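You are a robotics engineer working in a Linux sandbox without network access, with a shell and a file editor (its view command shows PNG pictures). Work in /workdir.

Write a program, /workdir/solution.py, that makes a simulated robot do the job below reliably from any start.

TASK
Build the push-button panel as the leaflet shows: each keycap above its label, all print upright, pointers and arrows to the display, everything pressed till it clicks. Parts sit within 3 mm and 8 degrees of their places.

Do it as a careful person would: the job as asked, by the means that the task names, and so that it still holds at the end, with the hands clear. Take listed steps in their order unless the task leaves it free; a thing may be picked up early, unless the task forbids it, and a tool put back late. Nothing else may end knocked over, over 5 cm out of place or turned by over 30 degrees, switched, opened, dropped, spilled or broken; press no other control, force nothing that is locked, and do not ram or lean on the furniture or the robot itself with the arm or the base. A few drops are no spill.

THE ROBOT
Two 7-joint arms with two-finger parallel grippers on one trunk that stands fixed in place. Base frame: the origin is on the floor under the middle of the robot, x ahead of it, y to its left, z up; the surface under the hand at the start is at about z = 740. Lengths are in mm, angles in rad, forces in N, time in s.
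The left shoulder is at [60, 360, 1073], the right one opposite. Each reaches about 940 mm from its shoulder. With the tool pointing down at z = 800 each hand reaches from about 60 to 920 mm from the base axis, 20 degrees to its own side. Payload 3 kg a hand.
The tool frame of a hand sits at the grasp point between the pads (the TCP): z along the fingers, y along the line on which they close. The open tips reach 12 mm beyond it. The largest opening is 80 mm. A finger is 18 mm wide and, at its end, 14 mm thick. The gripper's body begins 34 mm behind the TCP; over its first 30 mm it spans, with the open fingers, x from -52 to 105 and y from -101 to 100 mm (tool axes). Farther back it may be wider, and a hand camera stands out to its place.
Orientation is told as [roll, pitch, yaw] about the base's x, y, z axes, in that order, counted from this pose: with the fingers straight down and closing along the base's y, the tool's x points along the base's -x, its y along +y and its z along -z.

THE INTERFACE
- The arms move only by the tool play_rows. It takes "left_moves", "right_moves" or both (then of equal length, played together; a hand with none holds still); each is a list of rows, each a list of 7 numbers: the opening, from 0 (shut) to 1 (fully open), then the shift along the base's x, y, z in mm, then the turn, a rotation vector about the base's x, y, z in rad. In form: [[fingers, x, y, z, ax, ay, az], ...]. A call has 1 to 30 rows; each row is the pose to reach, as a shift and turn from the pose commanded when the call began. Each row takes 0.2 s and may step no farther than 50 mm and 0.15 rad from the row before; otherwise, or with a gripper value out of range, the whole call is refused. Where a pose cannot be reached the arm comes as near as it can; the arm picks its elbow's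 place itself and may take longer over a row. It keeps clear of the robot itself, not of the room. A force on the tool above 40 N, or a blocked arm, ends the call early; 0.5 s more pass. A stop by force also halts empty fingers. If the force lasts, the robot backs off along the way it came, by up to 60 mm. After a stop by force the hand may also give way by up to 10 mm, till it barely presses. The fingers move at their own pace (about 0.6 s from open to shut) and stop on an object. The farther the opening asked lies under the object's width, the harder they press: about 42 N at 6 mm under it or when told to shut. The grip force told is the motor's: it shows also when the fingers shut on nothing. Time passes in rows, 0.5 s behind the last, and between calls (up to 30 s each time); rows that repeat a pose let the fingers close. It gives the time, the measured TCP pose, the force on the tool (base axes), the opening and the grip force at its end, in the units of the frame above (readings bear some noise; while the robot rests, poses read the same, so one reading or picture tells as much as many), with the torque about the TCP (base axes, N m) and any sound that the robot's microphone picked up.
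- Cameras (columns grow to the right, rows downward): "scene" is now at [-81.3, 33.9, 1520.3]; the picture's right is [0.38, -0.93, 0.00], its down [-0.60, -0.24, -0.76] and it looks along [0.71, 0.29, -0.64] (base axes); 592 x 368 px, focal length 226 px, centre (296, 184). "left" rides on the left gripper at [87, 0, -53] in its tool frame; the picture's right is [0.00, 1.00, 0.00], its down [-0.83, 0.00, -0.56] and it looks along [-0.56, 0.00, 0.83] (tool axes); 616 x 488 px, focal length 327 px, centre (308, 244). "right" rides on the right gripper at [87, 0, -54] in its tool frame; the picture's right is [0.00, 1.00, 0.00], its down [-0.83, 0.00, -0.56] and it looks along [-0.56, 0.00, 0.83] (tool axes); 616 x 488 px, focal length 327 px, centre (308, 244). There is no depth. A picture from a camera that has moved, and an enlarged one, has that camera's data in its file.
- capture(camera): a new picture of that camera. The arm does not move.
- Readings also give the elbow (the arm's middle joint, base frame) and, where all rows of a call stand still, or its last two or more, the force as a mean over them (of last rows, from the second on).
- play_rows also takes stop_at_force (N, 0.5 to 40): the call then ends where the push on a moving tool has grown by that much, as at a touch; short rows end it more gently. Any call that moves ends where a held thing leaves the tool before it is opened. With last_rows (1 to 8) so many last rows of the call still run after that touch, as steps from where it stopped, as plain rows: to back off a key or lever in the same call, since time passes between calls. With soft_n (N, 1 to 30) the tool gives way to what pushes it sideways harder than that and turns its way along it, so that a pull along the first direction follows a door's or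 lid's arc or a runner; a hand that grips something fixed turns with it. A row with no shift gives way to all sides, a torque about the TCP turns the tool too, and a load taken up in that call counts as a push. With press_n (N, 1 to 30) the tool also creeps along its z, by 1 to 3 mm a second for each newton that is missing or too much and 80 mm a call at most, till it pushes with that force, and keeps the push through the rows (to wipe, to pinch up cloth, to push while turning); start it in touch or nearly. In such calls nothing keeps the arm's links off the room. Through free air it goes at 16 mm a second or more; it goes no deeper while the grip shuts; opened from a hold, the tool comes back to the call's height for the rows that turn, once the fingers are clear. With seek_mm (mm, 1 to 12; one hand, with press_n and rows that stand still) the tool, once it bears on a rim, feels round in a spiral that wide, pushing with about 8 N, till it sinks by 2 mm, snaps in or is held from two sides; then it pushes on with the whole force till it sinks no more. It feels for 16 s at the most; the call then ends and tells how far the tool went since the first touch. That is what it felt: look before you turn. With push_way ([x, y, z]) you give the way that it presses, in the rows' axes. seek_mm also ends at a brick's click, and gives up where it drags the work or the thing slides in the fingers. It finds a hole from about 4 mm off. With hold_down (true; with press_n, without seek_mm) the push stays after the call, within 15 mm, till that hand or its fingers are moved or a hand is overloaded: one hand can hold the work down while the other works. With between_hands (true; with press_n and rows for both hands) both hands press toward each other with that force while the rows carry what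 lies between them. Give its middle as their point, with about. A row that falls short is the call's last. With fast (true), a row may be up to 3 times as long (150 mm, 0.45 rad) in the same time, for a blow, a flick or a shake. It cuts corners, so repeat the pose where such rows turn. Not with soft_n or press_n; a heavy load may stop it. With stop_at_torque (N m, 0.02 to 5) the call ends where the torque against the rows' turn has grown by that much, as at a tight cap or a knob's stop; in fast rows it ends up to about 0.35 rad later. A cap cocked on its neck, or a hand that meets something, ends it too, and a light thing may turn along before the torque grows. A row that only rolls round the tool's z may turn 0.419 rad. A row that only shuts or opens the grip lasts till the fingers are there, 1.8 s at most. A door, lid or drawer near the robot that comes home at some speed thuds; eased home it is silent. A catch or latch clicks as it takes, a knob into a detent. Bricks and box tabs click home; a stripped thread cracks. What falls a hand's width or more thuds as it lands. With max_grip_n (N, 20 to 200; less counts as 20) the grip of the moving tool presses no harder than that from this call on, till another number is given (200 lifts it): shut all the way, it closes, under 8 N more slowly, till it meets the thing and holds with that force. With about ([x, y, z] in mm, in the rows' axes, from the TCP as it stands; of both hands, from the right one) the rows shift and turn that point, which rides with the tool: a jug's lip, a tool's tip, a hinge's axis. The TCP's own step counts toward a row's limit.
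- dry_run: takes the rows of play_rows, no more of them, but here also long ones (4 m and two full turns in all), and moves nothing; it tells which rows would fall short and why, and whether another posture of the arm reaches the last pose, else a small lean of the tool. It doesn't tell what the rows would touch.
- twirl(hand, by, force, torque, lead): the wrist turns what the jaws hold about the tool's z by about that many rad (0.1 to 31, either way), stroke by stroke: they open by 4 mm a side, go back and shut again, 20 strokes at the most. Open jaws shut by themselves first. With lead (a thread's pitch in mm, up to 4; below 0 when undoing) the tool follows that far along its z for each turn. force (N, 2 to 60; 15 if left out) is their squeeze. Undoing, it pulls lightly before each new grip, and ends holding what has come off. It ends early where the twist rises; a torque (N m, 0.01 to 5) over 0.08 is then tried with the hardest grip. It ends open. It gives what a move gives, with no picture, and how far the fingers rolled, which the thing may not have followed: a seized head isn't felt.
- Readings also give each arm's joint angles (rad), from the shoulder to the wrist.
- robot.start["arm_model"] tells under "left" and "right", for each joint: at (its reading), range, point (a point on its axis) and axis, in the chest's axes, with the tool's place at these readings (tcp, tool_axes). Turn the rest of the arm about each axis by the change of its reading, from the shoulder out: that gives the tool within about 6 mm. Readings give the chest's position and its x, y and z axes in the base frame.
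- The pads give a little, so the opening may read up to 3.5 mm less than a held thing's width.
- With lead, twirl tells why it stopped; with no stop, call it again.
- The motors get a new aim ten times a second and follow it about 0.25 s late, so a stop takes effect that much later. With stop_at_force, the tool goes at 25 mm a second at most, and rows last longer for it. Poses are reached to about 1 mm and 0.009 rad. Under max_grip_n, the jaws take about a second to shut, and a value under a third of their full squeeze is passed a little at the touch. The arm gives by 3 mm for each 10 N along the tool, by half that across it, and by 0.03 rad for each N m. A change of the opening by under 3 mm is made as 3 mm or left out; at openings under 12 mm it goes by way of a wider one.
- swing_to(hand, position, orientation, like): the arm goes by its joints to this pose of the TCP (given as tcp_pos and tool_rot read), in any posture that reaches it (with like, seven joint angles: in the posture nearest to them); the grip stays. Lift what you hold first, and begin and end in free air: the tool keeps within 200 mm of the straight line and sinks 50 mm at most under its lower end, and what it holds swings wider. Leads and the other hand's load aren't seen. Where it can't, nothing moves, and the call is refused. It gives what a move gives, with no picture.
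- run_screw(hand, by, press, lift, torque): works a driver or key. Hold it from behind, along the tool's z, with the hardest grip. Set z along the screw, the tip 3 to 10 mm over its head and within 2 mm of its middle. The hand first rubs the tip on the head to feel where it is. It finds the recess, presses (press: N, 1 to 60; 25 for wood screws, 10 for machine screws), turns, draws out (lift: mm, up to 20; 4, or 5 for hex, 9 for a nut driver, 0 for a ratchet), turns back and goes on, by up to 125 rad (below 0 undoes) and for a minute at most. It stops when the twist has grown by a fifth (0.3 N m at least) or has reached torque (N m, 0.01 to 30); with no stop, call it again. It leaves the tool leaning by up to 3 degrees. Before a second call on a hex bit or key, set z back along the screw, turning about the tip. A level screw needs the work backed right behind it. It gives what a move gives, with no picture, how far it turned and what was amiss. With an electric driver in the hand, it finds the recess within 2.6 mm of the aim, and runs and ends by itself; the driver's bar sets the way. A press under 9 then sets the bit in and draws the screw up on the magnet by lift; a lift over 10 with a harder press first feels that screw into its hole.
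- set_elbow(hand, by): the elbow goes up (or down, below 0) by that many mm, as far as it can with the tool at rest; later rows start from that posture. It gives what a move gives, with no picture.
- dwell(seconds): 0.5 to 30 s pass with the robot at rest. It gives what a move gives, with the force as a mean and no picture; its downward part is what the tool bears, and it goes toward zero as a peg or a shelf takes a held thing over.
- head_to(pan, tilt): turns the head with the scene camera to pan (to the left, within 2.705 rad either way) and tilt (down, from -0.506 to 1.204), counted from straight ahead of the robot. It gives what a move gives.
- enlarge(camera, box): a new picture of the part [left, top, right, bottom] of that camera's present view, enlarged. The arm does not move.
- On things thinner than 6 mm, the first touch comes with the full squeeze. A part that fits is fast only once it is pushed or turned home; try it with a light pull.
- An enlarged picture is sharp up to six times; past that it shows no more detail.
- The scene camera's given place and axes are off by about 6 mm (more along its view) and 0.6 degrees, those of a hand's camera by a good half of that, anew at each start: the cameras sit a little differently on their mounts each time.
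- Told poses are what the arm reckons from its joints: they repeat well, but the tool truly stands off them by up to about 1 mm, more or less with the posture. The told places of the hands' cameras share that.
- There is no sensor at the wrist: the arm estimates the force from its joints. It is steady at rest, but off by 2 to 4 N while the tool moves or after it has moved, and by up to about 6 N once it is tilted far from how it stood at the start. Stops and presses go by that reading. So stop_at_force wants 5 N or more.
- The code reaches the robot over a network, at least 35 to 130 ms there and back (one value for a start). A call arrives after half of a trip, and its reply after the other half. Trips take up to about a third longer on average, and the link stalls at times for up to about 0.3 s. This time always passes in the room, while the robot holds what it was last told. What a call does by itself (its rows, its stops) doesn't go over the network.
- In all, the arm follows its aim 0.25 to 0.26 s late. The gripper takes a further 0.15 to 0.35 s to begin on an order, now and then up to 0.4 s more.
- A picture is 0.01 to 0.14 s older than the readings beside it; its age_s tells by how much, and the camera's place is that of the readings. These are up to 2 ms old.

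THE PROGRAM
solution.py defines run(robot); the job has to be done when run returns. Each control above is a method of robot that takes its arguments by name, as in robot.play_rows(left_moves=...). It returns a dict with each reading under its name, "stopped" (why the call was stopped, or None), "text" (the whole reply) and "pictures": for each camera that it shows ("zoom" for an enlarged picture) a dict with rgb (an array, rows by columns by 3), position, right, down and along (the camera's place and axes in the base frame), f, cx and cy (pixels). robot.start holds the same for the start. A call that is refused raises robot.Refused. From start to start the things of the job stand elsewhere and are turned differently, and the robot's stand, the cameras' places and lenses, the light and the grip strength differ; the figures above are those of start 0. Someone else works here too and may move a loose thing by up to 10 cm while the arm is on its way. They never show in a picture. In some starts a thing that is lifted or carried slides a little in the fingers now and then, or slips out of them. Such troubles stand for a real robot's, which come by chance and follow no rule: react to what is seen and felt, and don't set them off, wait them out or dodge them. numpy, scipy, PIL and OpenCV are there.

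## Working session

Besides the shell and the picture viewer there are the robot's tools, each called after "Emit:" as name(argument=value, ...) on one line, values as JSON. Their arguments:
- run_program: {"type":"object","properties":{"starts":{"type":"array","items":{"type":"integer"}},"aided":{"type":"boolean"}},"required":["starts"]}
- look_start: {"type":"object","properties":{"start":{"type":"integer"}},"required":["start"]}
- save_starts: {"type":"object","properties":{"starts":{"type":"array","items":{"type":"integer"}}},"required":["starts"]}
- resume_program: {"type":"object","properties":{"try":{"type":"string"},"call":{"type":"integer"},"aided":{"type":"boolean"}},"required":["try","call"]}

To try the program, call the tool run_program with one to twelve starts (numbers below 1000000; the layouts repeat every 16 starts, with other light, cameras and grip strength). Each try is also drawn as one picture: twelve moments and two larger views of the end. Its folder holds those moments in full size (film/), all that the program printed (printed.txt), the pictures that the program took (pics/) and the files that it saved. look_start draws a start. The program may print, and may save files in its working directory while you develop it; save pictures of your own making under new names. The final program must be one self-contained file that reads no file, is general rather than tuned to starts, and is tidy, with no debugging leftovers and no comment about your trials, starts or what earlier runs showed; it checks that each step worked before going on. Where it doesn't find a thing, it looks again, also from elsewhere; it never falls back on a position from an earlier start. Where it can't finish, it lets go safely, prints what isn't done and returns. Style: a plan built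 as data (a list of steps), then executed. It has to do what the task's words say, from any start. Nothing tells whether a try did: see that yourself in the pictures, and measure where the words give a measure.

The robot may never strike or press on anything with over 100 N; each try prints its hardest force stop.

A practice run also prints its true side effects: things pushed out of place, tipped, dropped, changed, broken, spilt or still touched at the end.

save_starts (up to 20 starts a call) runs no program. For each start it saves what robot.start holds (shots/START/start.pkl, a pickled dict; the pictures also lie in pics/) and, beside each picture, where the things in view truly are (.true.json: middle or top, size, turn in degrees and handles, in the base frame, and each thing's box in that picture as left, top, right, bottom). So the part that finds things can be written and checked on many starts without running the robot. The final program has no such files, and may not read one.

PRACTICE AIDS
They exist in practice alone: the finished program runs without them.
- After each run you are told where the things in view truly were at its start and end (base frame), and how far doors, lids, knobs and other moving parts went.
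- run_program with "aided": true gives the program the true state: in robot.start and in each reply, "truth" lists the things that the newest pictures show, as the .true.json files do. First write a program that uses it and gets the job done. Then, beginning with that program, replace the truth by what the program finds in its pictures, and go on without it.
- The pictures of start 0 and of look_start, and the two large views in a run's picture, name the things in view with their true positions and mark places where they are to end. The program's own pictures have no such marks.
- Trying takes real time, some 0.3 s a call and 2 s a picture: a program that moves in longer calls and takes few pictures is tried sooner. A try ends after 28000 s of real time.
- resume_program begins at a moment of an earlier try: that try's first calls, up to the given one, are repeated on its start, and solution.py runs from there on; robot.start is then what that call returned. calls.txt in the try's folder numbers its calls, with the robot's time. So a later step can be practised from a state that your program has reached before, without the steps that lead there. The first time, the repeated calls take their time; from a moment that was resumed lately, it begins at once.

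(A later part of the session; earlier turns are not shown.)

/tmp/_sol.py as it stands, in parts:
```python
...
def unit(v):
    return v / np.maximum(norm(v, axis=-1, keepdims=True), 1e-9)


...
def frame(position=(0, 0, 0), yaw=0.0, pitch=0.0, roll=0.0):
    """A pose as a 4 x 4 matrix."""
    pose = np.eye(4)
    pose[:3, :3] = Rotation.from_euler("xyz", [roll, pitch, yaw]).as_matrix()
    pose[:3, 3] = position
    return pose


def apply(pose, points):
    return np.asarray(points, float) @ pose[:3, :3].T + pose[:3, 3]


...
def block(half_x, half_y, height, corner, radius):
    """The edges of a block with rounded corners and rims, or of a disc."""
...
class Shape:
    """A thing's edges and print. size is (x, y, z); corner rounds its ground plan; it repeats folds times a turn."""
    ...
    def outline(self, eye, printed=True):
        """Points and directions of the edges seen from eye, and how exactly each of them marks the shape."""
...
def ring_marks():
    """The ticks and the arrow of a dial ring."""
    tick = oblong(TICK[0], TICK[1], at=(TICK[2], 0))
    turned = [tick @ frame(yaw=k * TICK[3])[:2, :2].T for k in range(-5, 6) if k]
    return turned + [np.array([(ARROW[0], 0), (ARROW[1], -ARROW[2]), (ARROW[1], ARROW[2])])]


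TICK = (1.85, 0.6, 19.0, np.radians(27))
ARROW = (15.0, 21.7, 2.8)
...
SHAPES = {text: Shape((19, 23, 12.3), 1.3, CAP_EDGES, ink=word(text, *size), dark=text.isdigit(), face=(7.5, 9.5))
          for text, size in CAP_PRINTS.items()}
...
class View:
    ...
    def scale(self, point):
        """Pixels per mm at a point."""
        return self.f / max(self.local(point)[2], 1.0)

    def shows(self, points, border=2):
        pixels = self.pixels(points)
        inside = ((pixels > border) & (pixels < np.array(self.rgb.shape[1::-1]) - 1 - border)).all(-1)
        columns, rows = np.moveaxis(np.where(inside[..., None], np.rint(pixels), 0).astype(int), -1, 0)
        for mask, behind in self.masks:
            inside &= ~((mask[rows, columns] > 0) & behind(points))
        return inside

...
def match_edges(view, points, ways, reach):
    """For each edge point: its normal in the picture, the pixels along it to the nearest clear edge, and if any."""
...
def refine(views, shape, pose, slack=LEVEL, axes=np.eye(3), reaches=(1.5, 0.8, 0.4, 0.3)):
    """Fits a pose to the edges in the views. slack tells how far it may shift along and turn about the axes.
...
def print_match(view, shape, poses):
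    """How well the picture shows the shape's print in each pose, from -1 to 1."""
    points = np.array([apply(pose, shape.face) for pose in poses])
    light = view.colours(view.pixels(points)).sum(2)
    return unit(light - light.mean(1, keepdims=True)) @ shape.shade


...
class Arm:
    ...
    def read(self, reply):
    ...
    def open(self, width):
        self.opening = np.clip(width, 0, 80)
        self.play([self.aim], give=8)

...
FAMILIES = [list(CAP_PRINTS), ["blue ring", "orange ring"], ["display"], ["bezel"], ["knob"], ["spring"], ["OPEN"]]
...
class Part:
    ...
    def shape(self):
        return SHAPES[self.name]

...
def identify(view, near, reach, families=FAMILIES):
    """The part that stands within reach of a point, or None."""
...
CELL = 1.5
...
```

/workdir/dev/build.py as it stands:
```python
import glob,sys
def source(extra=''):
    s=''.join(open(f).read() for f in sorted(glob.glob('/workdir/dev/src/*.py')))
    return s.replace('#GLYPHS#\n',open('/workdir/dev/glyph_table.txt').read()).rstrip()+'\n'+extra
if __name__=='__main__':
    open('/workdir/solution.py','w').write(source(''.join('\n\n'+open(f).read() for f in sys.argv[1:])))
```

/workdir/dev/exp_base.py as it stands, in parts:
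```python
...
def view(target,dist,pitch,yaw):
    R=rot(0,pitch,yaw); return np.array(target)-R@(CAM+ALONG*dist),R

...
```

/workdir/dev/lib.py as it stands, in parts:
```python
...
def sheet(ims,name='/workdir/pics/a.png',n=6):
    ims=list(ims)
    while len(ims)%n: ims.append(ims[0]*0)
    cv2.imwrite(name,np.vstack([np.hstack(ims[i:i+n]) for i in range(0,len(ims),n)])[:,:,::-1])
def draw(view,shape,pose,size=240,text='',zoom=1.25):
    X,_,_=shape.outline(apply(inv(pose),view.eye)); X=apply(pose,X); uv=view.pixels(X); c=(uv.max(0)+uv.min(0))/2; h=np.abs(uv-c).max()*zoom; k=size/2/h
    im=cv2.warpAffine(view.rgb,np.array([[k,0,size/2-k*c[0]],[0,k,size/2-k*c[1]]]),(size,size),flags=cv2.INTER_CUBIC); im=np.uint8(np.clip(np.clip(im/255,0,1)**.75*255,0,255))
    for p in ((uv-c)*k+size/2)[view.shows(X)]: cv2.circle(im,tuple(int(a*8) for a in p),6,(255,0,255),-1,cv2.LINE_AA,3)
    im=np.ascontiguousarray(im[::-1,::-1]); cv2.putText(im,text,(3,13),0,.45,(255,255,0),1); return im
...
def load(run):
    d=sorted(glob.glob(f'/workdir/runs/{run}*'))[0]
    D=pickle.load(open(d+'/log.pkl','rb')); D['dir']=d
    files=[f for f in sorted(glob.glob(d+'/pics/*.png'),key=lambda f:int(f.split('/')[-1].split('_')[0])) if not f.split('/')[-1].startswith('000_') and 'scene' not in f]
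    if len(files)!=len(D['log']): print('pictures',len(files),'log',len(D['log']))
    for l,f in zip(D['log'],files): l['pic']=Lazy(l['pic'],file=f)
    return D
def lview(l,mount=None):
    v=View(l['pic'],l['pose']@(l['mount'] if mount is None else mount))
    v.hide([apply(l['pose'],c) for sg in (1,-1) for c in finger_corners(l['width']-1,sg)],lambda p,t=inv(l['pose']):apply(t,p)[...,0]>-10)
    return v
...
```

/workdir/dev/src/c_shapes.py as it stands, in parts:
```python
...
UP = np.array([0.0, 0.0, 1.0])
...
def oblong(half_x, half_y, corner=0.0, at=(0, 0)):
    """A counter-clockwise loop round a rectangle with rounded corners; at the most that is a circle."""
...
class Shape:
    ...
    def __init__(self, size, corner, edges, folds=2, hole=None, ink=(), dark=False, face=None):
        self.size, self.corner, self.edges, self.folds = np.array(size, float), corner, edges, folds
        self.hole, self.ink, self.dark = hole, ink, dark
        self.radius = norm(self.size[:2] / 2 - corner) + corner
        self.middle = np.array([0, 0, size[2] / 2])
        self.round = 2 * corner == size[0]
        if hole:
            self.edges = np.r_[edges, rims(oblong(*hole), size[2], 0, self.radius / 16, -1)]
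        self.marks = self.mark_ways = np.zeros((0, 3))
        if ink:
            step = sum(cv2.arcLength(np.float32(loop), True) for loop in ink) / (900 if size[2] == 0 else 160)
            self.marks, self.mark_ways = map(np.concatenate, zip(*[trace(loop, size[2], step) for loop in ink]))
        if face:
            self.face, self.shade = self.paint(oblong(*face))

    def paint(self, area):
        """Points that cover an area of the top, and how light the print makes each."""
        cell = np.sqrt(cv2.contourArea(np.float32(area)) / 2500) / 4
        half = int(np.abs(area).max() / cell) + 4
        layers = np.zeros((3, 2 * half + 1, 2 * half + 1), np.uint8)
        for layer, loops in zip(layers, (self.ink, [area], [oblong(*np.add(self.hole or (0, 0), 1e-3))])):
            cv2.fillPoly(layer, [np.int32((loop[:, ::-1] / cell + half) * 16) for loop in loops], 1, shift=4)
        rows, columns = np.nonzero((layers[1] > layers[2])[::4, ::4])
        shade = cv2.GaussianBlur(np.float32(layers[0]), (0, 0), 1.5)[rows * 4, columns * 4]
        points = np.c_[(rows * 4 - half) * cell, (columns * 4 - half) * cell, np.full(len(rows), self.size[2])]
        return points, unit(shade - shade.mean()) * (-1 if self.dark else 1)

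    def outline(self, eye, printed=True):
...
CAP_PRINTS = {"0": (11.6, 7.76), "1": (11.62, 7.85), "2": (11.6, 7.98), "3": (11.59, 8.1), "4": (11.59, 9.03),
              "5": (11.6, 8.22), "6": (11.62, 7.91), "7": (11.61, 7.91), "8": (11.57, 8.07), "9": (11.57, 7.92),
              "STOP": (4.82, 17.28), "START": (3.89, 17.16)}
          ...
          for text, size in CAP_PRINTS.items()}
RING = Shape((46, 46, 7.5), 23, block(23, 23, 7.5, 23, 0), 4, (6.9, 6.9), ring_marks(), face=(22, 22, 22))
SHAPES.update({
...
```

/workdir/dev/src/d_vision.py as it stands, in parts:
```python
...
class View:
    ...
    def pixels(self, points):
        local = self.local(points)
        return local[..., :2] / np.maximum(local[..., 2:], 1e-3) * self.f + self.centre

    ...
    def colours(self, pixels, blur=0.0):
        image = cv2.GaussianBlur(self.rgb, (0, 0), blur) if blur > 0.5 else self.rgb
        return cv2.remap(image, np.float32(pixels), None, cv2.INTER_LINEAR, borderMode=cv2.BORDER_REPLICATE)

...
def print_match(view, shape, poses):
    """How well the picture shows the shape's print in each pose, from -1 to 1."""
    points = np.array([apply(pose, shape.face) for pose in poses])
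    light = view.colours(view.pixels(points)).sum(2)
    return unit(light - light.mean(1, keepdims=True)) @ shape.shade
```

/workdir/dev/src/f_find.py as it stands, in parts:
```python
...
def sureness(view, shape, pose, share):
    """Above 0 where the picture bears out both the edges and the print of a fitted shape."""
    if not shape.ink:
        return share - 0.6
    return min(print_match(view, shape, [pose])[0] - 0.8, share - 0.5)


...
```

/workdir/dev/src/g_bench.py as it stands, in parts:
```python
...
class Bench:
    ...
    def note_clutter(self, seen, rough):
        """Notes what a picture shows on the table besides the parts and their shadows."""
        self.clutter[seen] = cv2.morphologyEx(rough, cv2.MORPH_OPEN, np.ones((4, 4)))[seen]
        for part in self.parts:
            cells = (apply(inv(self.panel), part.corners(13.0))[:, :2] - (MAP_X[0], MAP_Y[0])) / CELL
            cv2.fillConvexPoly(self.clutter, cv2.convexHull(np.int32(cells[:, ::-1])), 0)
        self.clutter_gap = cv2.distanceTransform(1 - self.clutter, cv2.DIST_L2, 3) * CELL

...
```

```bash
cd /workdir; cut -c1-230 runs/012_start1/notes.txt | head -130
```

```text
fit_mount 6 [-84.38   0.81  51.67] [714.63  54.82 760.06] -8.7 0.36
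fit_mount 7 [-84.1    0.52  52.68] [714.72  54.94 760.85] -4.3 0.41
fit_mount 8 [-84.08   0.33  52.89] [714.69  54.98 761.07] -1.5 0.4
sight_labels none
fit_mount 6 [-92.45   0.99  60.12] [715.1   55.29 760.66] -10.4 0.43
fit_mount 7 [-92.31   0.03  59.6 ] [715.01  55.44 760.2 ] -1.5 0.49
20 parts
== display 29
plan_transfer display [590.31 278.14 741.07] [-0.   0.  45.8] ('left', '[ 0.   0.  13.6] [  0.   0. -90.]', 12, 6, np.float64(6.8), True)
    112.7 r follow<g           [ 400.79 -479.97  981.57] err [0.79 0.03 0.5 ] [-2. -2.  2.] F [-1.1  0.  -2.5] w 80.1  
    115.3 l follow<g           [590.3 277.1 782.2] err [-0.01 -1.04 -0.47] [3. 3. 1.] F [-0.9 -0.3 -0.6] w 37.8  
sight display [590.77 278.74 741.07] [-0.   0.  45.9]
    116.2 l nudge<pick         [591.2 279.2 769.3] err [ 0.43 -0.59  0.16] [-2.  4. -1.] F [-1.3  1.   0.1] w 37.8  
    117.5 l nudge<lower        [591.1 279.2 755.1] err [ 0.76 -0.13  0.59] [1. 4. 0.] F [1.5 0.9 0.8] w 37.8  
    118.7 l open<pick          [590.9 279.1 755.2] err [ 0.56 -0.23  0.69] [ 0. -1. -1.] F [0.4 2.3 0.2] w 25.5  
pick True [  0.12   0.   -14.13] [ 0.1  0.3 90. ]
    120.9 l follow<g           [767.  116.2 806.3] err [0.29 0.15 1.1 ] [ 2. -3.  4.] F [-1.4  1.1 -0.6] w 25.5  
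check_hold [ -0.01   0.2  -14.11] [ 0.   0.3 90.1]
    121.8 l nudge<insert       [766.6 114.8 789.1] err [ 0.38 -0.96  0.02] [ 2. -2. -1.] F [ 0.1 -0.6 -1.6] w 25.5  
panel_here [-0.13 -0.32  0.21] [-0.3  0.7  1.7]
check_hold [  0.     0.21 -14.12] [ 0.   0.3 90.1]
    122.8 l nudge<insert       [766.4 116.3 783.3] err [ 0.4  -0.25  0.42] [ 3. -1.  2.] F [0.2 0.9 0.2] w 25.5  
    124.2 l nudge<lower        [766.5 116.1 776.6] err [0.53 0.26 2.62] [ 4. -0.  4.] F [0.1 0.2 0.9] w 25.5 stopped in row 3 (left hand): the force on the tool changed by as much as was asked; the commanded pose now lies on the r
    124.9 l push<insert        [766.7 115.9 776.5] err [ 0.53 -0.34  2.3 ] [ 0. -3. -0.] F [0.9 0.5 3.7] w 25.5  
    125.7 l push<insert        [766.7 115.6 776.4] err [ 0.78 -0.81  4.6 ] [ 0. -3. -0.] F [-0.7  1.1  8.2] w 25.5  
    126.5 l push<insert        [766.8 115.6 776.4] err [ 1.29 -1.03  7.  ] [-1. -3. -2.] F [-2.6  0.6 11.8] w 25.5  
    127.2 l push<insert        [766.8 115.6 776.3] err [ 1.89 -1.21  9.3 ] [-4. -5. -2.] F [-2.   0.9 14.5] w 25.5  
    128.0 l push<insert        [766.6 115.7 775.3] err [ 2.23 -1.32 10.7 ] [-4. -5. -2.] F [-4.7  2.5 18.7] w 25.5 heard: snap 
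    128.7 l push<insert        [766.7 115.6 775.3] err [ 0.1 -0.1  0. ] [ 2. -0.  0.] F [-0.6  2.3  0.6] w 25.5  
    130.2 l open<let_go        [766.7 115.5 775.4] err [ 0.1 -0.2  0.1] [-6.  0.  0.] F [-0.6  0.5 -1.3] w 32.5  
    131.2 l rise<let_go        [766.7 115.9 803.4] err [0.1 0.2 0.1] [-6.  0.  0.] F [-1.6 -0.6 -1.8] w 32.5  
inspect [ 0.14 -0.36 -0.38] [-0.2 -0.  -0.1] 0.17 CLICK
== bezel 29
plan_transfer bezel [747.2  435.89 741.07] [ -0.    0.  102.7] ('left', '[ 0.   0.  13.6] [  0.   0. -90.]', 12, 6, np.float64(7.5), True)
    134.9 l follow<g           [747.1 435.9 782.7] err [-0.1   0.01  0.03] [-1. -5. -7.] F [-0.8  0.5 -0.2] w 52.4  
sight bezel [746.88 437.9  741.07] [  0.    0.  102.8]
    135.8 l nudge<pick         [747.5 437.  771. ] err [ 0.52 -0.89  0.36] [-1. -3. -7.] F [ 0.7 -0.2  0.1] w 52.4  
    137.3 l nudge<lower        [746.4 438.3 754.3] err [ 0.04 -0.5  -0.01] [-2. -1. -7.] F [-0.2  2.3  0.8] w 52.4  
    138.9 l open<pick          [746.3 438.2 754.2] err [-0.06 -0.6  -0.11] [-2. -1. -7.] F [-0.3  2.4  0.9] w 39.2  
pick True [  0.53   0.   -13.13] [-0.1  0.  90. ]
    142.4 l follow<g           [766.8 115.9 804.4] err [ 0.02 -0.51  0.2 ] [-4. -3. -3.] F [-1.1 -1.3 -1.6] w 39.2  
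check_hold [  0.63   0.17 -13.24] [ 0.   0.1 89.9]
    143.3 l nudge<insert       [766.6 116.5 795.6] err [ 0.02 -0.54 -0.01] [-8. -5. -6.] F [ 0.7  0.1 -1.3] w 39.2  
panel_here [-0.37 -0.47  0.14] [0.2 0.3 1.3]
check_hold [  0.73   0.16 -13.28] [ 0.   0.1 89.9]
    144.2 l nudge<insert       [766.4 116.3 789. ] err [ 0.18 -0.4   0.49] [-3.  1. -2.] F [0.1 2.2 0.9] w 39.2  
    145.8 l nudge<lower        [766.5 116.1 775.5] err [ 0.45 -0.45  2.5 ] [-5.  5. -3.] F [-1.5  0.7  0.3] w 39.2 stopped in row 4 (left hand): the force on the tool changed by as much as was asked; the commanded pose now lies on
    146.6 l push<insert        [765.9 115.9 775.7] err [-0.11 -0.39  2.6 ] [-0. -2.  0.] F [-0.6 -0.1  3.2] w 39.2  
    147.3 l push<insert        [766.  116.1 775.6] err [ 0.39 -0.3   4.9 ] [-1. -4.  0.] F [-1.5 -0.9  7.7] w 39.2  
    148.1 l push<insert        [766.4 115.9 775.5] err [ 1.28 -0.52  7.2 ] [-0. -4.  0.] F [-2.1  0.3 10.2] w 39.2  
    148.8 l push<insert        [766.5 115.8 774.4] err [ 1.93 -0.77  8.5 ] [-0. -4.  0.] F [-1.9  0.  12.8] w 39.2 heard: snap 
    149.6 l push<insert        [766.4 115.8 774.4] err [-0.1  0.   0. ] [0. 0. 0.] F [ 0.5 -1.3  1.2] w 39.2  
    151.5 l open<let_go        [766.4 115.8 774.4] err [-0.1  0.   0. ] [0. 0. 0.] F [-0.2 -0.9 -0.1] w 46.2  
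    152.4 l rise<let_go        [766.  116.5 802.4] err [-0.5  0.7  0. ] [ 0. -0.  0.] F [-1.1 -0.4 -0.9] w 46.2  
inspect [-0.13  0.11 -0.4 ] [ 0.   0.2 -0. ] 0.13 CLICK
== blue ring 29
plan_transfer blue ring [815.21 346.52 741.07] [  0.   -0.  132.7] ('left', '[ 0.   0.  13.6] [  0.   0. 180.]', 12, 6, np.float64(7.9), True)
    155.0 l follow<g           [814.8 346.8 783. ] err [-0.41  0.28  0.33] [ 6. -2.  2.] F [-0.3 -1.1  0.3] w 58.2  
sight blue ring [816.92 347.   741.07] [  0.   -0.  132.7]
    156.0 l nudge<pick         [816.7 347.  765.2] err [-0.63  0.28  0.36] [ 2. -2.  1.] F [ 1.  -0.2  0.1] w 58.2  
    157.2 l nudge<lower        [817.2 346.9 754.3] err [-0.35  0.18 -0.01] [-0. -4.  1.] F [-0.6 -0.2 -0.2] w 58.2  
    158.3 l open<pick          [817.  346.8 754.3] err [-0.55  0.08 -0.01] [ 8. -4.  2.] F [-1.  -0.2 -0.2] w 44.8  
pick True [ -0.16   0.   -13.23] [  0.3   0.2 180. ]
    162.7 l follow<g           [715.1 146.  804.4] err [-0.53 -0.04  0.1 ] [-4.  1.  3.] F [-0.8  0.5  0.4] w 44.8  
  ! check_hold Mishap('the blue ring sits badly in the fingers')
  ! attempt Mishap('the blue ring sits badly in the fingers')
    164.9 l follow<g           [488.5   5.  775. ] err [-0.92 -0.38  0.7 ] [-7. -1.  2.] F [-1.4 -0.3  0. ] w 44.8  
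    167.0 l nudge<lower        [489.9   5.7 754.6] err [-0.43 -0.06  2.5 ] [-6. -1.  2.] F [0.6 0.9 0. ] w 44.8 stopped in row 6 (left hand): the force on the tool changed by as much as was asked; the commanded pose now lies on th
    167.8 l lay_down<recover   [490.    5.8 754.6] err [0.1 0.1 0. ] [0. 0. 0.] F [ 0.8  0.9 -0.3] w 44.8  
    168.9 l open<let_go        [489.9   5.8 754.6] err [0.  0.1 0. ] [0. 0. 0.] F [ 0.9  0.5 -0.1] w 56.0  
    169.9 l rise<let_go        [489.7   5.5 782.8] err [-0.2 -0.2  0.2] [ 0. -0.  2.] F [-0.7  0.4 -3. ] w 56.0  
plan_transfer blue ring [490.2    5.75 741.37] [0.1 0.  0.1] ('left', '[ 0.   0.  13.6] [  0.   0. 165.]', 12, 6, np.float64(7.6), True)
    172.1 l follow<g           [489.8   5.3 782.7] err [-0.4  -0.43 -0.27] [-0. -4. -1.] F [-0.2 -0.3 -0.1] w 58.8  
sight blue ring [490.19   6.38 741.07] [-0.  -0.   0.1]
    173.0 l nudge<pick         [490.    6.4 765.7] err [-0.6  -0.41  0.26] [ 1.  0. -3.] F [-1.   0.7 -1.6] w 58.8  
    174.2 l nudge<lower        [490.9   7.2 754.3] err [ 0.11  0.41 -0.11] [ 3. -2. -4.] F [-1.3  0.8 -0.6] w 58.8  
    176.1 l open<pick          [490.9   7.2 754.3] err [ 0.11  0.41 -0.11] [ 3. -2. -4.] F [-1.3  0.7 -0.4] w 44.5  
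pick True [  0.5    0.   -13.23] [  -0.1    0.1 -164.9]
    178.4 l follow<g           [716.2 145.8 804.5] err [-0.07 -0.03  0.2 ] [ 0. -3. -1.] F [-1.1 -0.9 -0.6] w 44.5  
  ! check_hold Mishap('the blue ring sits badly in the fingers')
  ! attempt Mishap('the blue ring sits badly in the fingers')
    180.7 l follow<g           [489.3   4.8 774.7] err [-0.76 -0.37  0.4 ] [-1. -3. -0.] F [ 0.   0.6 -0.2] w 44.5  
    182.8 l nudge<lower        [490.5   5.3 754.5] err [-0.33 -0.23  2.1 ] [-2. -6. -0.] F [-2.1  0.6  1.9] w 44.5 stopped in row 6 (left hand): the force on the tool changed by as much as was asked; the commanded pose now lies on
    183.5 l lay_down<recover   [490.5   5.3 754.5] err [0. 0. 0.] [0. 0. 0.] F [-2.   0.4  1.5] w 44.5  
    184.5 l open<let_go        [490.5   5.4 754.5] err [0.  0.1 0. ] [0. 0. 0.] F [-2.1  0.6  1.3] w 55.4  
    185.5 l rise<let_go        [490.3   5.4 782.2] err [-0.2  0.1 -0.3] [-0. -0. -0.] F [-0.3  0.4 -0.9] w 55.4  
plan_transfer blue ring [490.09   5.44 741.27] [-0.  -0.2 -0.1] ('left', '[ 0.   0.  13.6] [  0.   0. -45.]', 12, 6, np.float64(7.6), True)
    191.7 l follow<g           [490.6   5.6 782.7] err [ 0.55  0.15 -0.17] [-7. -2. -3.] F [ 0.5 -2.1 -0.1] w 58.5  
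sight blue ring [491.5    3.49 741.07] [ 0.  -0.  -0.5]
    192.6 l nudge<pick         [491.2   3.  765.6] err [ 0.24 -0.33  0.26] [-4. -5. -4.] F [-0.3 -1.  -0.3] w 58.5  
    193.7 l nudge<lower        [491.1   3.6 754.4] err [-0.16 -0.22 -0.01] [ 0. -6. -4.] F [ 0.1 -0.3  1. ] w 58.5  
    195.8 l open<pick          [491.2   3.7 754.5] err [-0.06 -0.12  0.09] [-1. -2. -2.] F [ 0.4  0.2 -0.8] w 44.8  
pick True [  0.42   0.   -13.43] [-0.2 -0.2 44.9]
    198.0 l follow<g           [716.6 146.9 804.6] err [1.03 0.66 0.1 ] [-10.  -3.  -2.] F [ 0.3  0.1 -1.5] w 44.8  
check_hold [  0.86   0.23 -13.35] [-0.2 -0.3 45. ]
    198.8 l nudge<insert       [714.6 145.5 792.4] err [ 0.52 -0.21  0.07] [-5. -2.  1.] F [ 0.5  1.  -0.9] w 44.8  
panel_here [-0.07 -0.19  0.11] [-0.2 -0.   0.1]
check_hold [  0.82   0.24 -13.34] [-0.2 -0.3 45. ]
    199.7 l nudge<insert       [715.3 146.8 785.3] err [0.74 0.43 0.35] [ 0. -1.  3.] F [-1.5  1.4 -1.1] w 44.8  
    200.8 l nudge<lower        [714.9 146.4 782.1] err [0.57 0.67 8.92] [-3.  2. -5.] F [-0.8  1.2 -1.5] w 44.8 stopped in row 3 (left hand): the force on the tool changed by as much as was asked; the commanded pose now lies on th
    201.6 l rise<insert        [715.  146.4 786. ] err [ 0.1  0.  -0.1] [-0. -0.  2.] F [-2.1  0.3 -1. ] w 44.8  
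    202.9 l nudge<lower        [715.  146.  774.1] err [ 0.02 -0.16  0.48] [-3. -5.  2.] F [-2.1 -0.9  1.4] w 44.8  
    203.7 l push<insert        [715.  146.  774.1] err [ 0.49 -0.15  2.26] [-5. -6.  2.] F [-0.7 -0.9  4.1] w 44.8  
    204.5 l push<insert        [715. 146. 774.] err [ 0.71 -0.11  3.21] [-5. -6.  2.] F [-1.6 -0.3  6. ] w 44.8  
    205.2 l push<insert        [715. 146. 774.] err [ 0.95 -0.1   3.75] [-6. -5.  2.] F [-2.7 -0.1  7.7] w 44.8  
    206.0 l push<insert        [715.  145.9 774.1] err [ 0.  -0.1  0.1] [ 1. -1.  2.] F [-2.2 -0.8  1.1] w 44.8  
    207.2 l open<let_go        [714.9 146.  773.9] err [-0.1  0.  -0.1] [ 3. -0.  2.] F [-2.7 -0.9  0.4] w 51.8  
    208.1 l rise<let_go        [714.9 146.2 801.8] err [-0.1  0.2 -0.2] [ 3. -0.  2.] F [-3.3  0.3  0.3] w 51.8  
inspect [-0.81  0.55  0.26] [-0.1 -0.2  0.1] 0.05 silent
== orange ring 31
plan_transfer orange ring [715.94 280.87 741.07] [ -0.   -0.  -57.1] ('left', '[ 0.   0.  13.6] [ 0.  0. 45.]', 12, 6, np.float64(7.8), True)
    210.5 l follow<g           [715.8 280.9 783.2] err [-0.14  0.03  0.53] [ 2. -2.  2.] F [-0.5 -0.2  0.4] w 58.0  
  ! sight Mishap('the orange ring is no longer there')
  ! pick Mishap('the orange ring is no longer there')
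  ! attempt Mishap('the orange ring is no longer there')
    212.8 l follow<g           [738.5 144.6 988.6] err [-0.4  -0.14  0.42] [2. 0. 2.] F [-0.3  2.3 -0.4] w 58.0  
    215.6 l follow<g           [738.8 424.8 988.6] err [-0.52  0.06  0.42] [-2. -2. -0.] F [-0.7 -1.1  0.7] w 58.0  
    218.7 l follow<g           [460.1 425.3 988.4] err [0.78 0.14 0.22] [2. 0. 2.] F [-1.7  0.3  0.7] w 58.0  
    222.5 l follow<g           [458.6 146.1 988.9] err [-0.31  0.94  0.72] [ 2. -2.  2.] F [-2.2 -0.3 -1.1] w 58.0  
plan_transfer orange ring [716.43 281.29 741.07] [ -0.   -0.  -57.2] ('left', '[ 0.   0.  13.6] [ 0.  0. 45.]', 12, 6, np.float64(7.8), True)
    228.0 l follow<g           [716.1 281.4 783.8] err [-0.33  0.11  1.13] [-1. -4.  9.] F [-1.5  0.5 -2.2] w 58.0  
sight orange ring [717.21 281.43 741.07] [ -0.   -0.  -57.2]
    229.1 l nudge<pick         [717.  281.1 764.6] err [-0.54 -0.22  0.56] [ 8. -8.  9.] F [-0.6  0.3 -0.1] w 58.0  
    230.3 l nudge<lower        [717.5 281.3 754.7] err [-0.25 -0.35  0.59] [ 6. -2.  7.] F [-1.  -0.4 -0.1] w 58.0  
    232.1 l open<pick          [717.5 281.3 754.8] err [-0.25 -0.35  0.69] [ 6. -2.  7.] F [-1.1 -0.3  0. ] w 44.8  
pick True [ -0.24   0.   -13.73] [  0.3  -0.1 -44.9]
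    234.9 l follow<g           [715.3  87.  805.4] err [-0.63  0.77  0.6 ] [8. 1. 0.] F [-1.7  0.8 -0.2] w 44.8  
  ! check_hold Mishap('the orange ring sits badly in the fingers')
  ! attempt Mishap('the orange ring sits badly in the fingers')
    237.1 l follow<g           [489.1   6.1 775.7] err [-0.71  0.54  0.9 ] [6. 1. 7.] F [-2.1  0.3 -0.4] w 44.8  
```

```bash
cd /workdir/dev; cat > t12.py <<'E'
from lib import *
D=load(sys.argv[1]); ims=[]; sel=sys.argv[2].split(',') if len(sys.argv)>2 else None; size=int(sys.argv[3]) if len(sys.argv)>3 else 300
for l in D['log']:
    if l['step'] and l['tag'] in ('sight','check_hold','inspect') and (not sel or l['step'] in sel):
        v=lview(l)
        if 'part' in l:
            n,p=l['part']; s=SHAPES[n]; q,sh=refine([v],s,p,reaches=(.3,)); ims.append(draw(v,s,p,size,f"{l['n']} {l['tag']} {n} {sh:.2f} {print_match(v,s,[p])[0] if s.ink else 0:.2f}"))
        else:
            im=l['pic']['rgb'][::-1,64:-64][:,::-1]; im=cv2.resize(im,(size,size),interpolation=cv2.INTER_AREA); cv2.putText(im,f"{l['n']} {l['tag']} fail",(3,13),0,.45,(255,255,0),1); ims.append(im)
sheet(ims[:int(sys.argv[4]) if len(sys.argv)>4 else 20],n=1500//size)
E
python t12.py 012; grep -n "40 N\|overload\|blocked" ../runs/012_start1/notes.txt | cut -c1-400
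```

```text
206:    313.5 l nudge<lower        [489.1   5.2 754.3] err [-0.46 -0.14  1.8 ] [ 1. -4.  0.] F [-0.6 -0.5  1.7] w 44.8 stops so far: 1, the hardest at 40 N | stopped in row 6 (left hand): the force on the tool passed its limit at 40 N (the readings are from after the stop); the commanded pose is now the measured one stopped in row 6 (left hand): the force on the tool passed its limit at 40 N (the 
207:    314.2 l lay_down<recover   [489.    5.1 754.3] err [-0.1 -0.1  0. ] [0. 0. 0.] F [-0.9 -0.4  1.1] w 44.8 stops so far: 1, the hardest at 40 N 
208:    315.4 l open<let_go        [488.9   5.1 754.2] err [-0.2 -0.1 -0.1] [0. 0. 0.] F [-1.4 -0.3  1.3] w 56.0 stops so far: 1, the hardest at 40 N 
209:    316.4 l rise<let_go        [488.6   5.  782.4] err [-0.5 -0.2  0.1] [-0. -0. -0.] F [0.3 0.1 0.5] w 56.0 stops so far: 1, the hardest at 40 N 
211:    318.5 l follow<g           [488.7   5.  782.7] err [-0.64 -0.34  0.03] [-5. -2. -1.] F [-0.5 -0.5  0.7] w 58.8 stops so far: 1, the hardest at 40 N 
213:    319.5 l nudge<pick         [488.9   5.4 765.7] err [-0.37 -0.91  0.56] [ 0.  1. -2.] F [-1.5 -0.7  0.3] w 58.8 stops so far: 1, the hardest at 40 N 
214:    320.7 l nudge<lower        [488.8   6.9 754. ] err [-0.2   0.02 -0.11] [-4. -2. -2.] F [-0.3  1.  -0.1] w 58.8 stops so far: 1, the hardest at 40 N 
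215:    322.1 l open<pick          [488.8   6.5 754.2] err [-0.2  -0.38  0.09] [-4. -2. -2.] F [-0.1  1.2  0.3] w 44.8 stops so far: 1, the hardest at 40 N 
217:    324.2 l follow<g           [715.7  86.1 804.7] err [-0.34 -0.27  0.5 ] [-1.  1.  0.] F [-2.2 -0.9 -1.6] w 44.8 stops so far: 1, the hardest at 40 N 
220:    326.5 l follow<g           [489.3   5.2 774.1] err [-0.62 -0.51 -0.1 ] [-0. -0.  0.] F [-2.4  0.2  1. ] w 44.8 stops so far: 1, the hardest at 40 N 
221:    328.2 l nudge<lower        [490.7   5.2 754.2] err [ 0.16 -1.02  1.4 ] [1. 1. 0.] F [0.  0.  2.7] w 44.8 stops so far: 1, the hardest at 40 N 
222:    329.0 l lay_down<recover   [490.6   5.3 754.2] err [-0.1  0.1  0. ] [0. 0. 0.] F [0.1 0.2 0.7] w 44.8 stops so far: 1, the hardest at 40 N 
223:    330.1 l open<let_go        [490.6   4.2 754.1] err [-0.1 -1.  -0.1] [0. 0. 0.] F [ 0.7 -0.2  0.8] w 56.0 stops so far: 1, the hardest at 40 N 
224:    331.1 l rise<let_go        [489.9   4.8 782.3] err [-0.8 -0.4  0.1] [ 0. -0.  0.] F [-0.7 -0.1 -1.3] w 56.0 stops so far: 1, the hardest at 40 N 
```

View /workdir/pics/a.png

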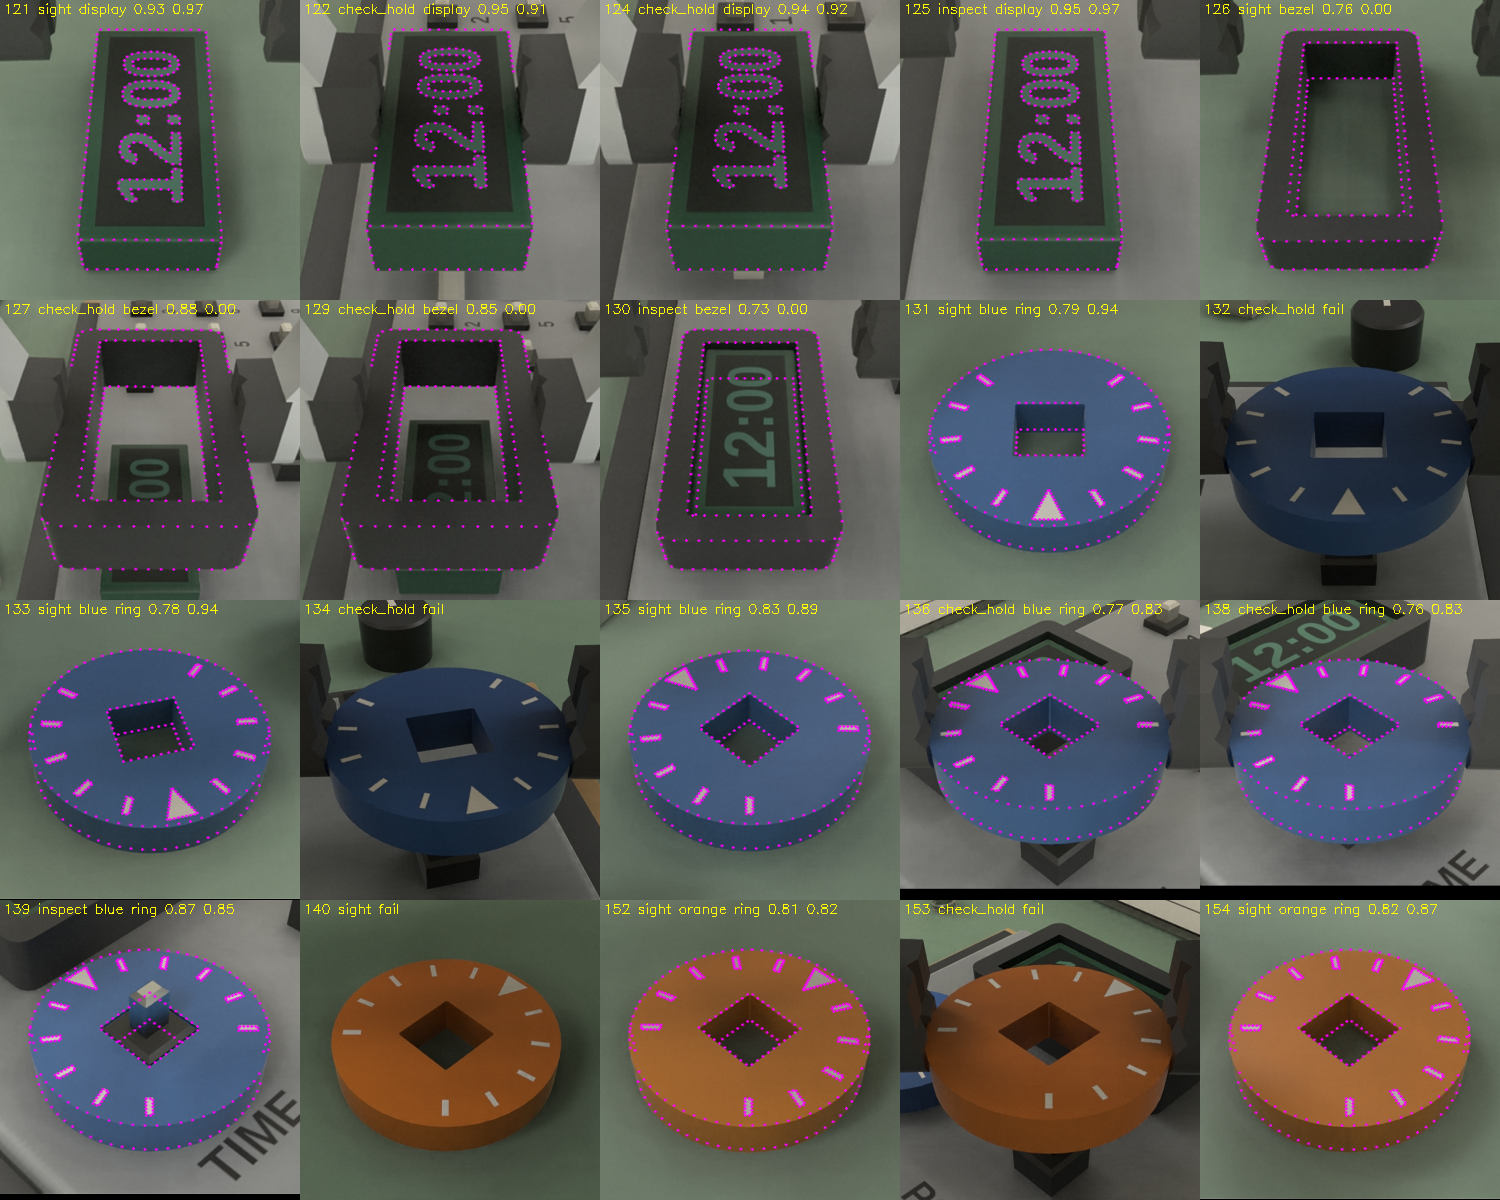

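```bash
cd /workdir/dev; python - <<'E'
p='src/c_shapes.py'; s=open(p).read()
s=s.replace("self.face, self.shade = self.paint(oblong(*face))","self.paint(oblong(*face))")
s=s.replace('''        """Points that cover an area of the top, and how light the print makes each."""''','''        """Notes points that cover an area of the top, and how light the print makes each."""''')
s=s.replace('''        points = np.c_[(rows * 4 - half) * cell, (columns * 4 - half) * cell, np.full(len(rows), self.size[2])]
        return points, unit(shade - shade.mean()) * (-1 if self.dark else 1)
''','''        x, y = (rows * 4 - half) * cell, (columns * 4 - half) * cell
        self.face = np.c_[x, y, np.full(len(x), self.size[2])]
        self.shadows = np.linalg.qr(np.array([x ** i * y ** j for i in range(4) for j in range(4 - i)]).T)[0]
        self.shade = self.pattern(-shade if self.dark else shade)

    def pattern(self, light):
        """The light on the face's points without its soft shadows, at unit length."""
        return unit(light - light @ self.shadows @ self.shadows.T)
''')
open(p,'w').write(s)
p='src/d_vision.py'; s=open(p).read()
s=s.replace('''    light = view.colours(view.pixels(points)).sum(2)
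    return unit(light - light.mean(1, keepdims=True)) @ shape.shade''','''    return shape.pattern(np.log(view.colours(view.pixels(points)).sum(2) + 30)) @ shape.shade''')
open(p,'w').write(s)
p='src/g_bench.py'; s=open(p).read()
s=s.replace("cv2.distanceTransform(1 - self.clutter, cv2.DIST_L2, 3) * CELL","cv2.distanceTransform(1 - self.clutter, cv2.DIST_L2, 3).clip(0, 99) * CELL")
open(p,'w').write(s)
E
cat > t13.py <<'E'
from t10 import *
for run in sys.argv[1:]:
    D=load(run); P=[Part(*p) for p in D.get('first') or D['parts']]; out=[]
    for l in D['log']:
        if l['tag']=='scan' and l['args'] and not l['step']:
            v=lview(l); p=min(P,key=lambda p:norm(p.middle-l['args'][0]))
            if norm(p.middle-l['args'][0])>15: continue
            f=identify(v,p.pose[:3,3],10)
            if not f: out.append(f'{p.name}:NONE'); continue
            q,sh=refine([v],f.shape,f.pose,reaches=(.3,)); alt=[]
            if f.name in CAP_PRINTS:
                for n in CAP_PRINTS:
                    for y in (0,pi):
                        q=refine([v],SHAPES[n],f.pose@frame(yaw=y))[0]; alt.append((round(float(print_match(v,SHAPES[n],[q])[0]),2),n+("'" if y else '')))
            out.append(f"{f.name} {sh:.2f} {print_match(v,f.shape,[f.pose])[0] if f.shape.ink else 0:.2f} {sorted(alt)[::-1][1:3]}")
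        elif l['step'] and 'ring' in l['step'] and l['tag'] in ('check_hold','sight'):
            v=lview(l); f=identify(v,l['args'][0]-UP*3.75,6,[FAMILIES[1]]); out.append(f and round(float(print_match(v,f.shape,[f.pose])[0]),2))
    print(out)
E
python t13.py 012
```

```text
["0 0.98 0.97 [(0.97, '0'), (0.79, '9')]", 'spring 0.76 0.00 []', '6 0.91 0.97 [(0.97, \'6\'), (0.8, "0\'")]', 'blue ring 0.83 0.95 []', 'orange ring 0.93 0.95 []', 'bezel 0.90 0.00 []', 'display 0.91 0.99 []', 'knob 0.89 0.98 []', '5 0.89 0.96 [(0.76, "9\'"), (0.68, \'6\')]', '6 0.97 0.97 [(0.97, \'6\'), (0.82, "0\'")]', '3 0.82 0.96 [(0.81, \'8\'), (0.74, "8\'")]', '4 0.98 0.97 [(0.39, \'8\'), (0.38, "0\'")]', 'knob 0.92 1.00 []', 'STOP 0.85 0.99 [(0.46, "STOP\'"), (0.28, "START\'")]', '8 0.97 0.96 [(0.8, "9\'"), (0.8, "8\'")]', 'START 0.97 0.99 [(0.39, "STOP\'"), (0.36, \'STOP\')]', '2 0.97 0.98 [(0.71, \'3\'), (0.63, "8\'")]', '7 0.98 0.96 [(0.55, \'2\'), (0.55, "1\'")]', '1 0.88 0.98 [(0.67, "1\'"), (0.54, "7\'")]', 0.94, None, 0.92, 0.85, 0.92, None, 0.86, 0.82, 0.85, None, 0.81, None, 0.85, None, 0.81, None, 0.84, None, 0.88, None, 0.83, None]
```

```bash
cd /workdir/dev; sed -i 's/\[pose\])\[0\] - 0.8, share - 0.5)/[pose])[0] - 0.65, share - 0.5)/' src/f_find.py; cat > dims2.py <<'E'
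from t10 import *
def cost(shape,groups):
    c=0;n=0
    for g in groups:
        v=g[0]; g[1]=refine([v],shape,g[1],g[2],reaches=(.4,))[0]; p=g[1]
        X,Wy,t=shape.outline(apply(inv(p),v.eye)); X=apply(p,X); Wy=Wy@p[:3,:3].T; s=v.shows(X); _,o,cl=match_edges(v,X[s],Wy[s],.6)
        d=o/v.scale(p[:3,3]); c+=(t[s]*np.where(cl,d*d/(d*d+.15**2),.8)).sum()/t[s].sum(); n+=1
    return c/n
def dimfit(name,build,x0,G,steps=None,hs=(.2,.1,.1,.05)):
    x=np.array(x0,float); c0=cost(build(x),G); steps=np.ones(len(x)) if steps is None else np.array(steps)
    for h in hs:
        for i in range(len(x)):
            ds=np.array([-2,-1,0,1,2])*h*steps[i]; cs=[cost(build(x+np.eye(len(x))[i]*d),G) for d in ds]; a=np.polyfit(ds,cs,2)
            x[i]+=np.clip(-a[1]/2/a[0],ds[0],ds[-1]) if a[0]>0 else ds[np.argmin(cs)]
    print(name,len(G),x,round(c0,3),round(cost(build(x),G),3),flush=True); return x
if __name__=='__main__':
    D=load('012'); G=[]
    for l in D['log']:
        if l['step'] and 'ring' in l['step'] and l['tag'] in ('check_hold','sight'):
            v=lview(l); f=identify(v,l['args'][0]-UP*3.75,6,[FAMILIES[1]]); print(l['tag'],f and round(float(print_match(v,f.shape,[f.pose])[0]),2),end='; ')
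            if f: G.append([v,f.pose,(3,3,.05,.003,.003,1)])
    def ring(x):
        global TICK,ARROW
        import lib; lib.TICK=(x[3],x[4],x[5],np.radians(x[6])); lib.ARROW=x[7:10]
        return Shape((46,46,x[1]),23,block(x[0],x[0],x[1],x[0],0),4,(x[2],x[2]),ring_marks())
    dimfit('ring',ring,[23,7.5,6.9,1.85,.6,19,27,15,21.7,2.8],G[::2])
E
time python dims2.py
```

```text
sight 0.94; check_hold None; sight 0.92; check_hold 0.85; sight 0.92; check_hold 0.77; check_hold 0.86; sight 0.82; sight 0.85; check_hold 0.74; sight 0.81; check_hold 0.65; sight 0.85; check_hold 0.77; sight 0.81; check_hold None; sight 0.84; check_hold 0.77; sight 0.88; check_hold 0.75; sight 0.83; check_hold 0.79; ring 10 [23.25  8.01  6.57  1.84  0.55 18.96 26.99 15.26 21.7   2.76] 0.426 0.241
real	0m6.758s
user	0m6.922s
sys	0m0.127s
```

```bash
cd /workdir/dev; sed -i 's/^TICK = .*/TICK = (1.83, 0.55, 18.85, np.radians(27))/; s/^ARROW = .*/ARROW = (15.15, 21.55, 2.75)/; s/Shape((46, 46, 7.5), 23, block(23, 23, 7.5, 23, 0), 4, (6.9, 6.9)/Shape((46, 46, 8), 23, block(23, 23, 8, 23, 0), 4, (6.5, 6.5)/' src/c_shapes.py; cat > t14.py <<'E'
from t10 import *
D=load('012'); ims=[]
for l in [l for l in D['log'] if l['step'] and 'ring' in l['step'] and l['tag'] in ('check_hold',)][:6]:
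    v=lview(l); s=RING; best=None
    for k in range(4):
        p,sh=refine([v],s,frame(l['args'][0]-UP*3.9,k*pi/2),(3,3,.05,.003,.003,1)); m=print_match(v,s,[p])[0]
        if not best or m>best[0]: best=m,p,sh
    m,p,sh=best; print(round(m,2),round(sh,2)); L=s.pattern(np.log(v.colours(v.pixels(apply(p,s.face))[None]).sum(2)+30))[0]
    for val in (L,L-m*s.shade):
        im=np.zeros((240,240,3),np.uint8)
        for q,x in zip(s.face,val): cv2.circle(im,(int(120-q[1]*5),int(120-q[0]*5)),3,[int(np.clip(128+x*1800,0,255))]*3,-1)
        ims.append(im)
sheet(ims)
E
python t14.py
```

```text
0.84 0.81
0.86 0.71
0.79 0.7
0.87 0.72
0.74 0.73
0.81 0.82
```

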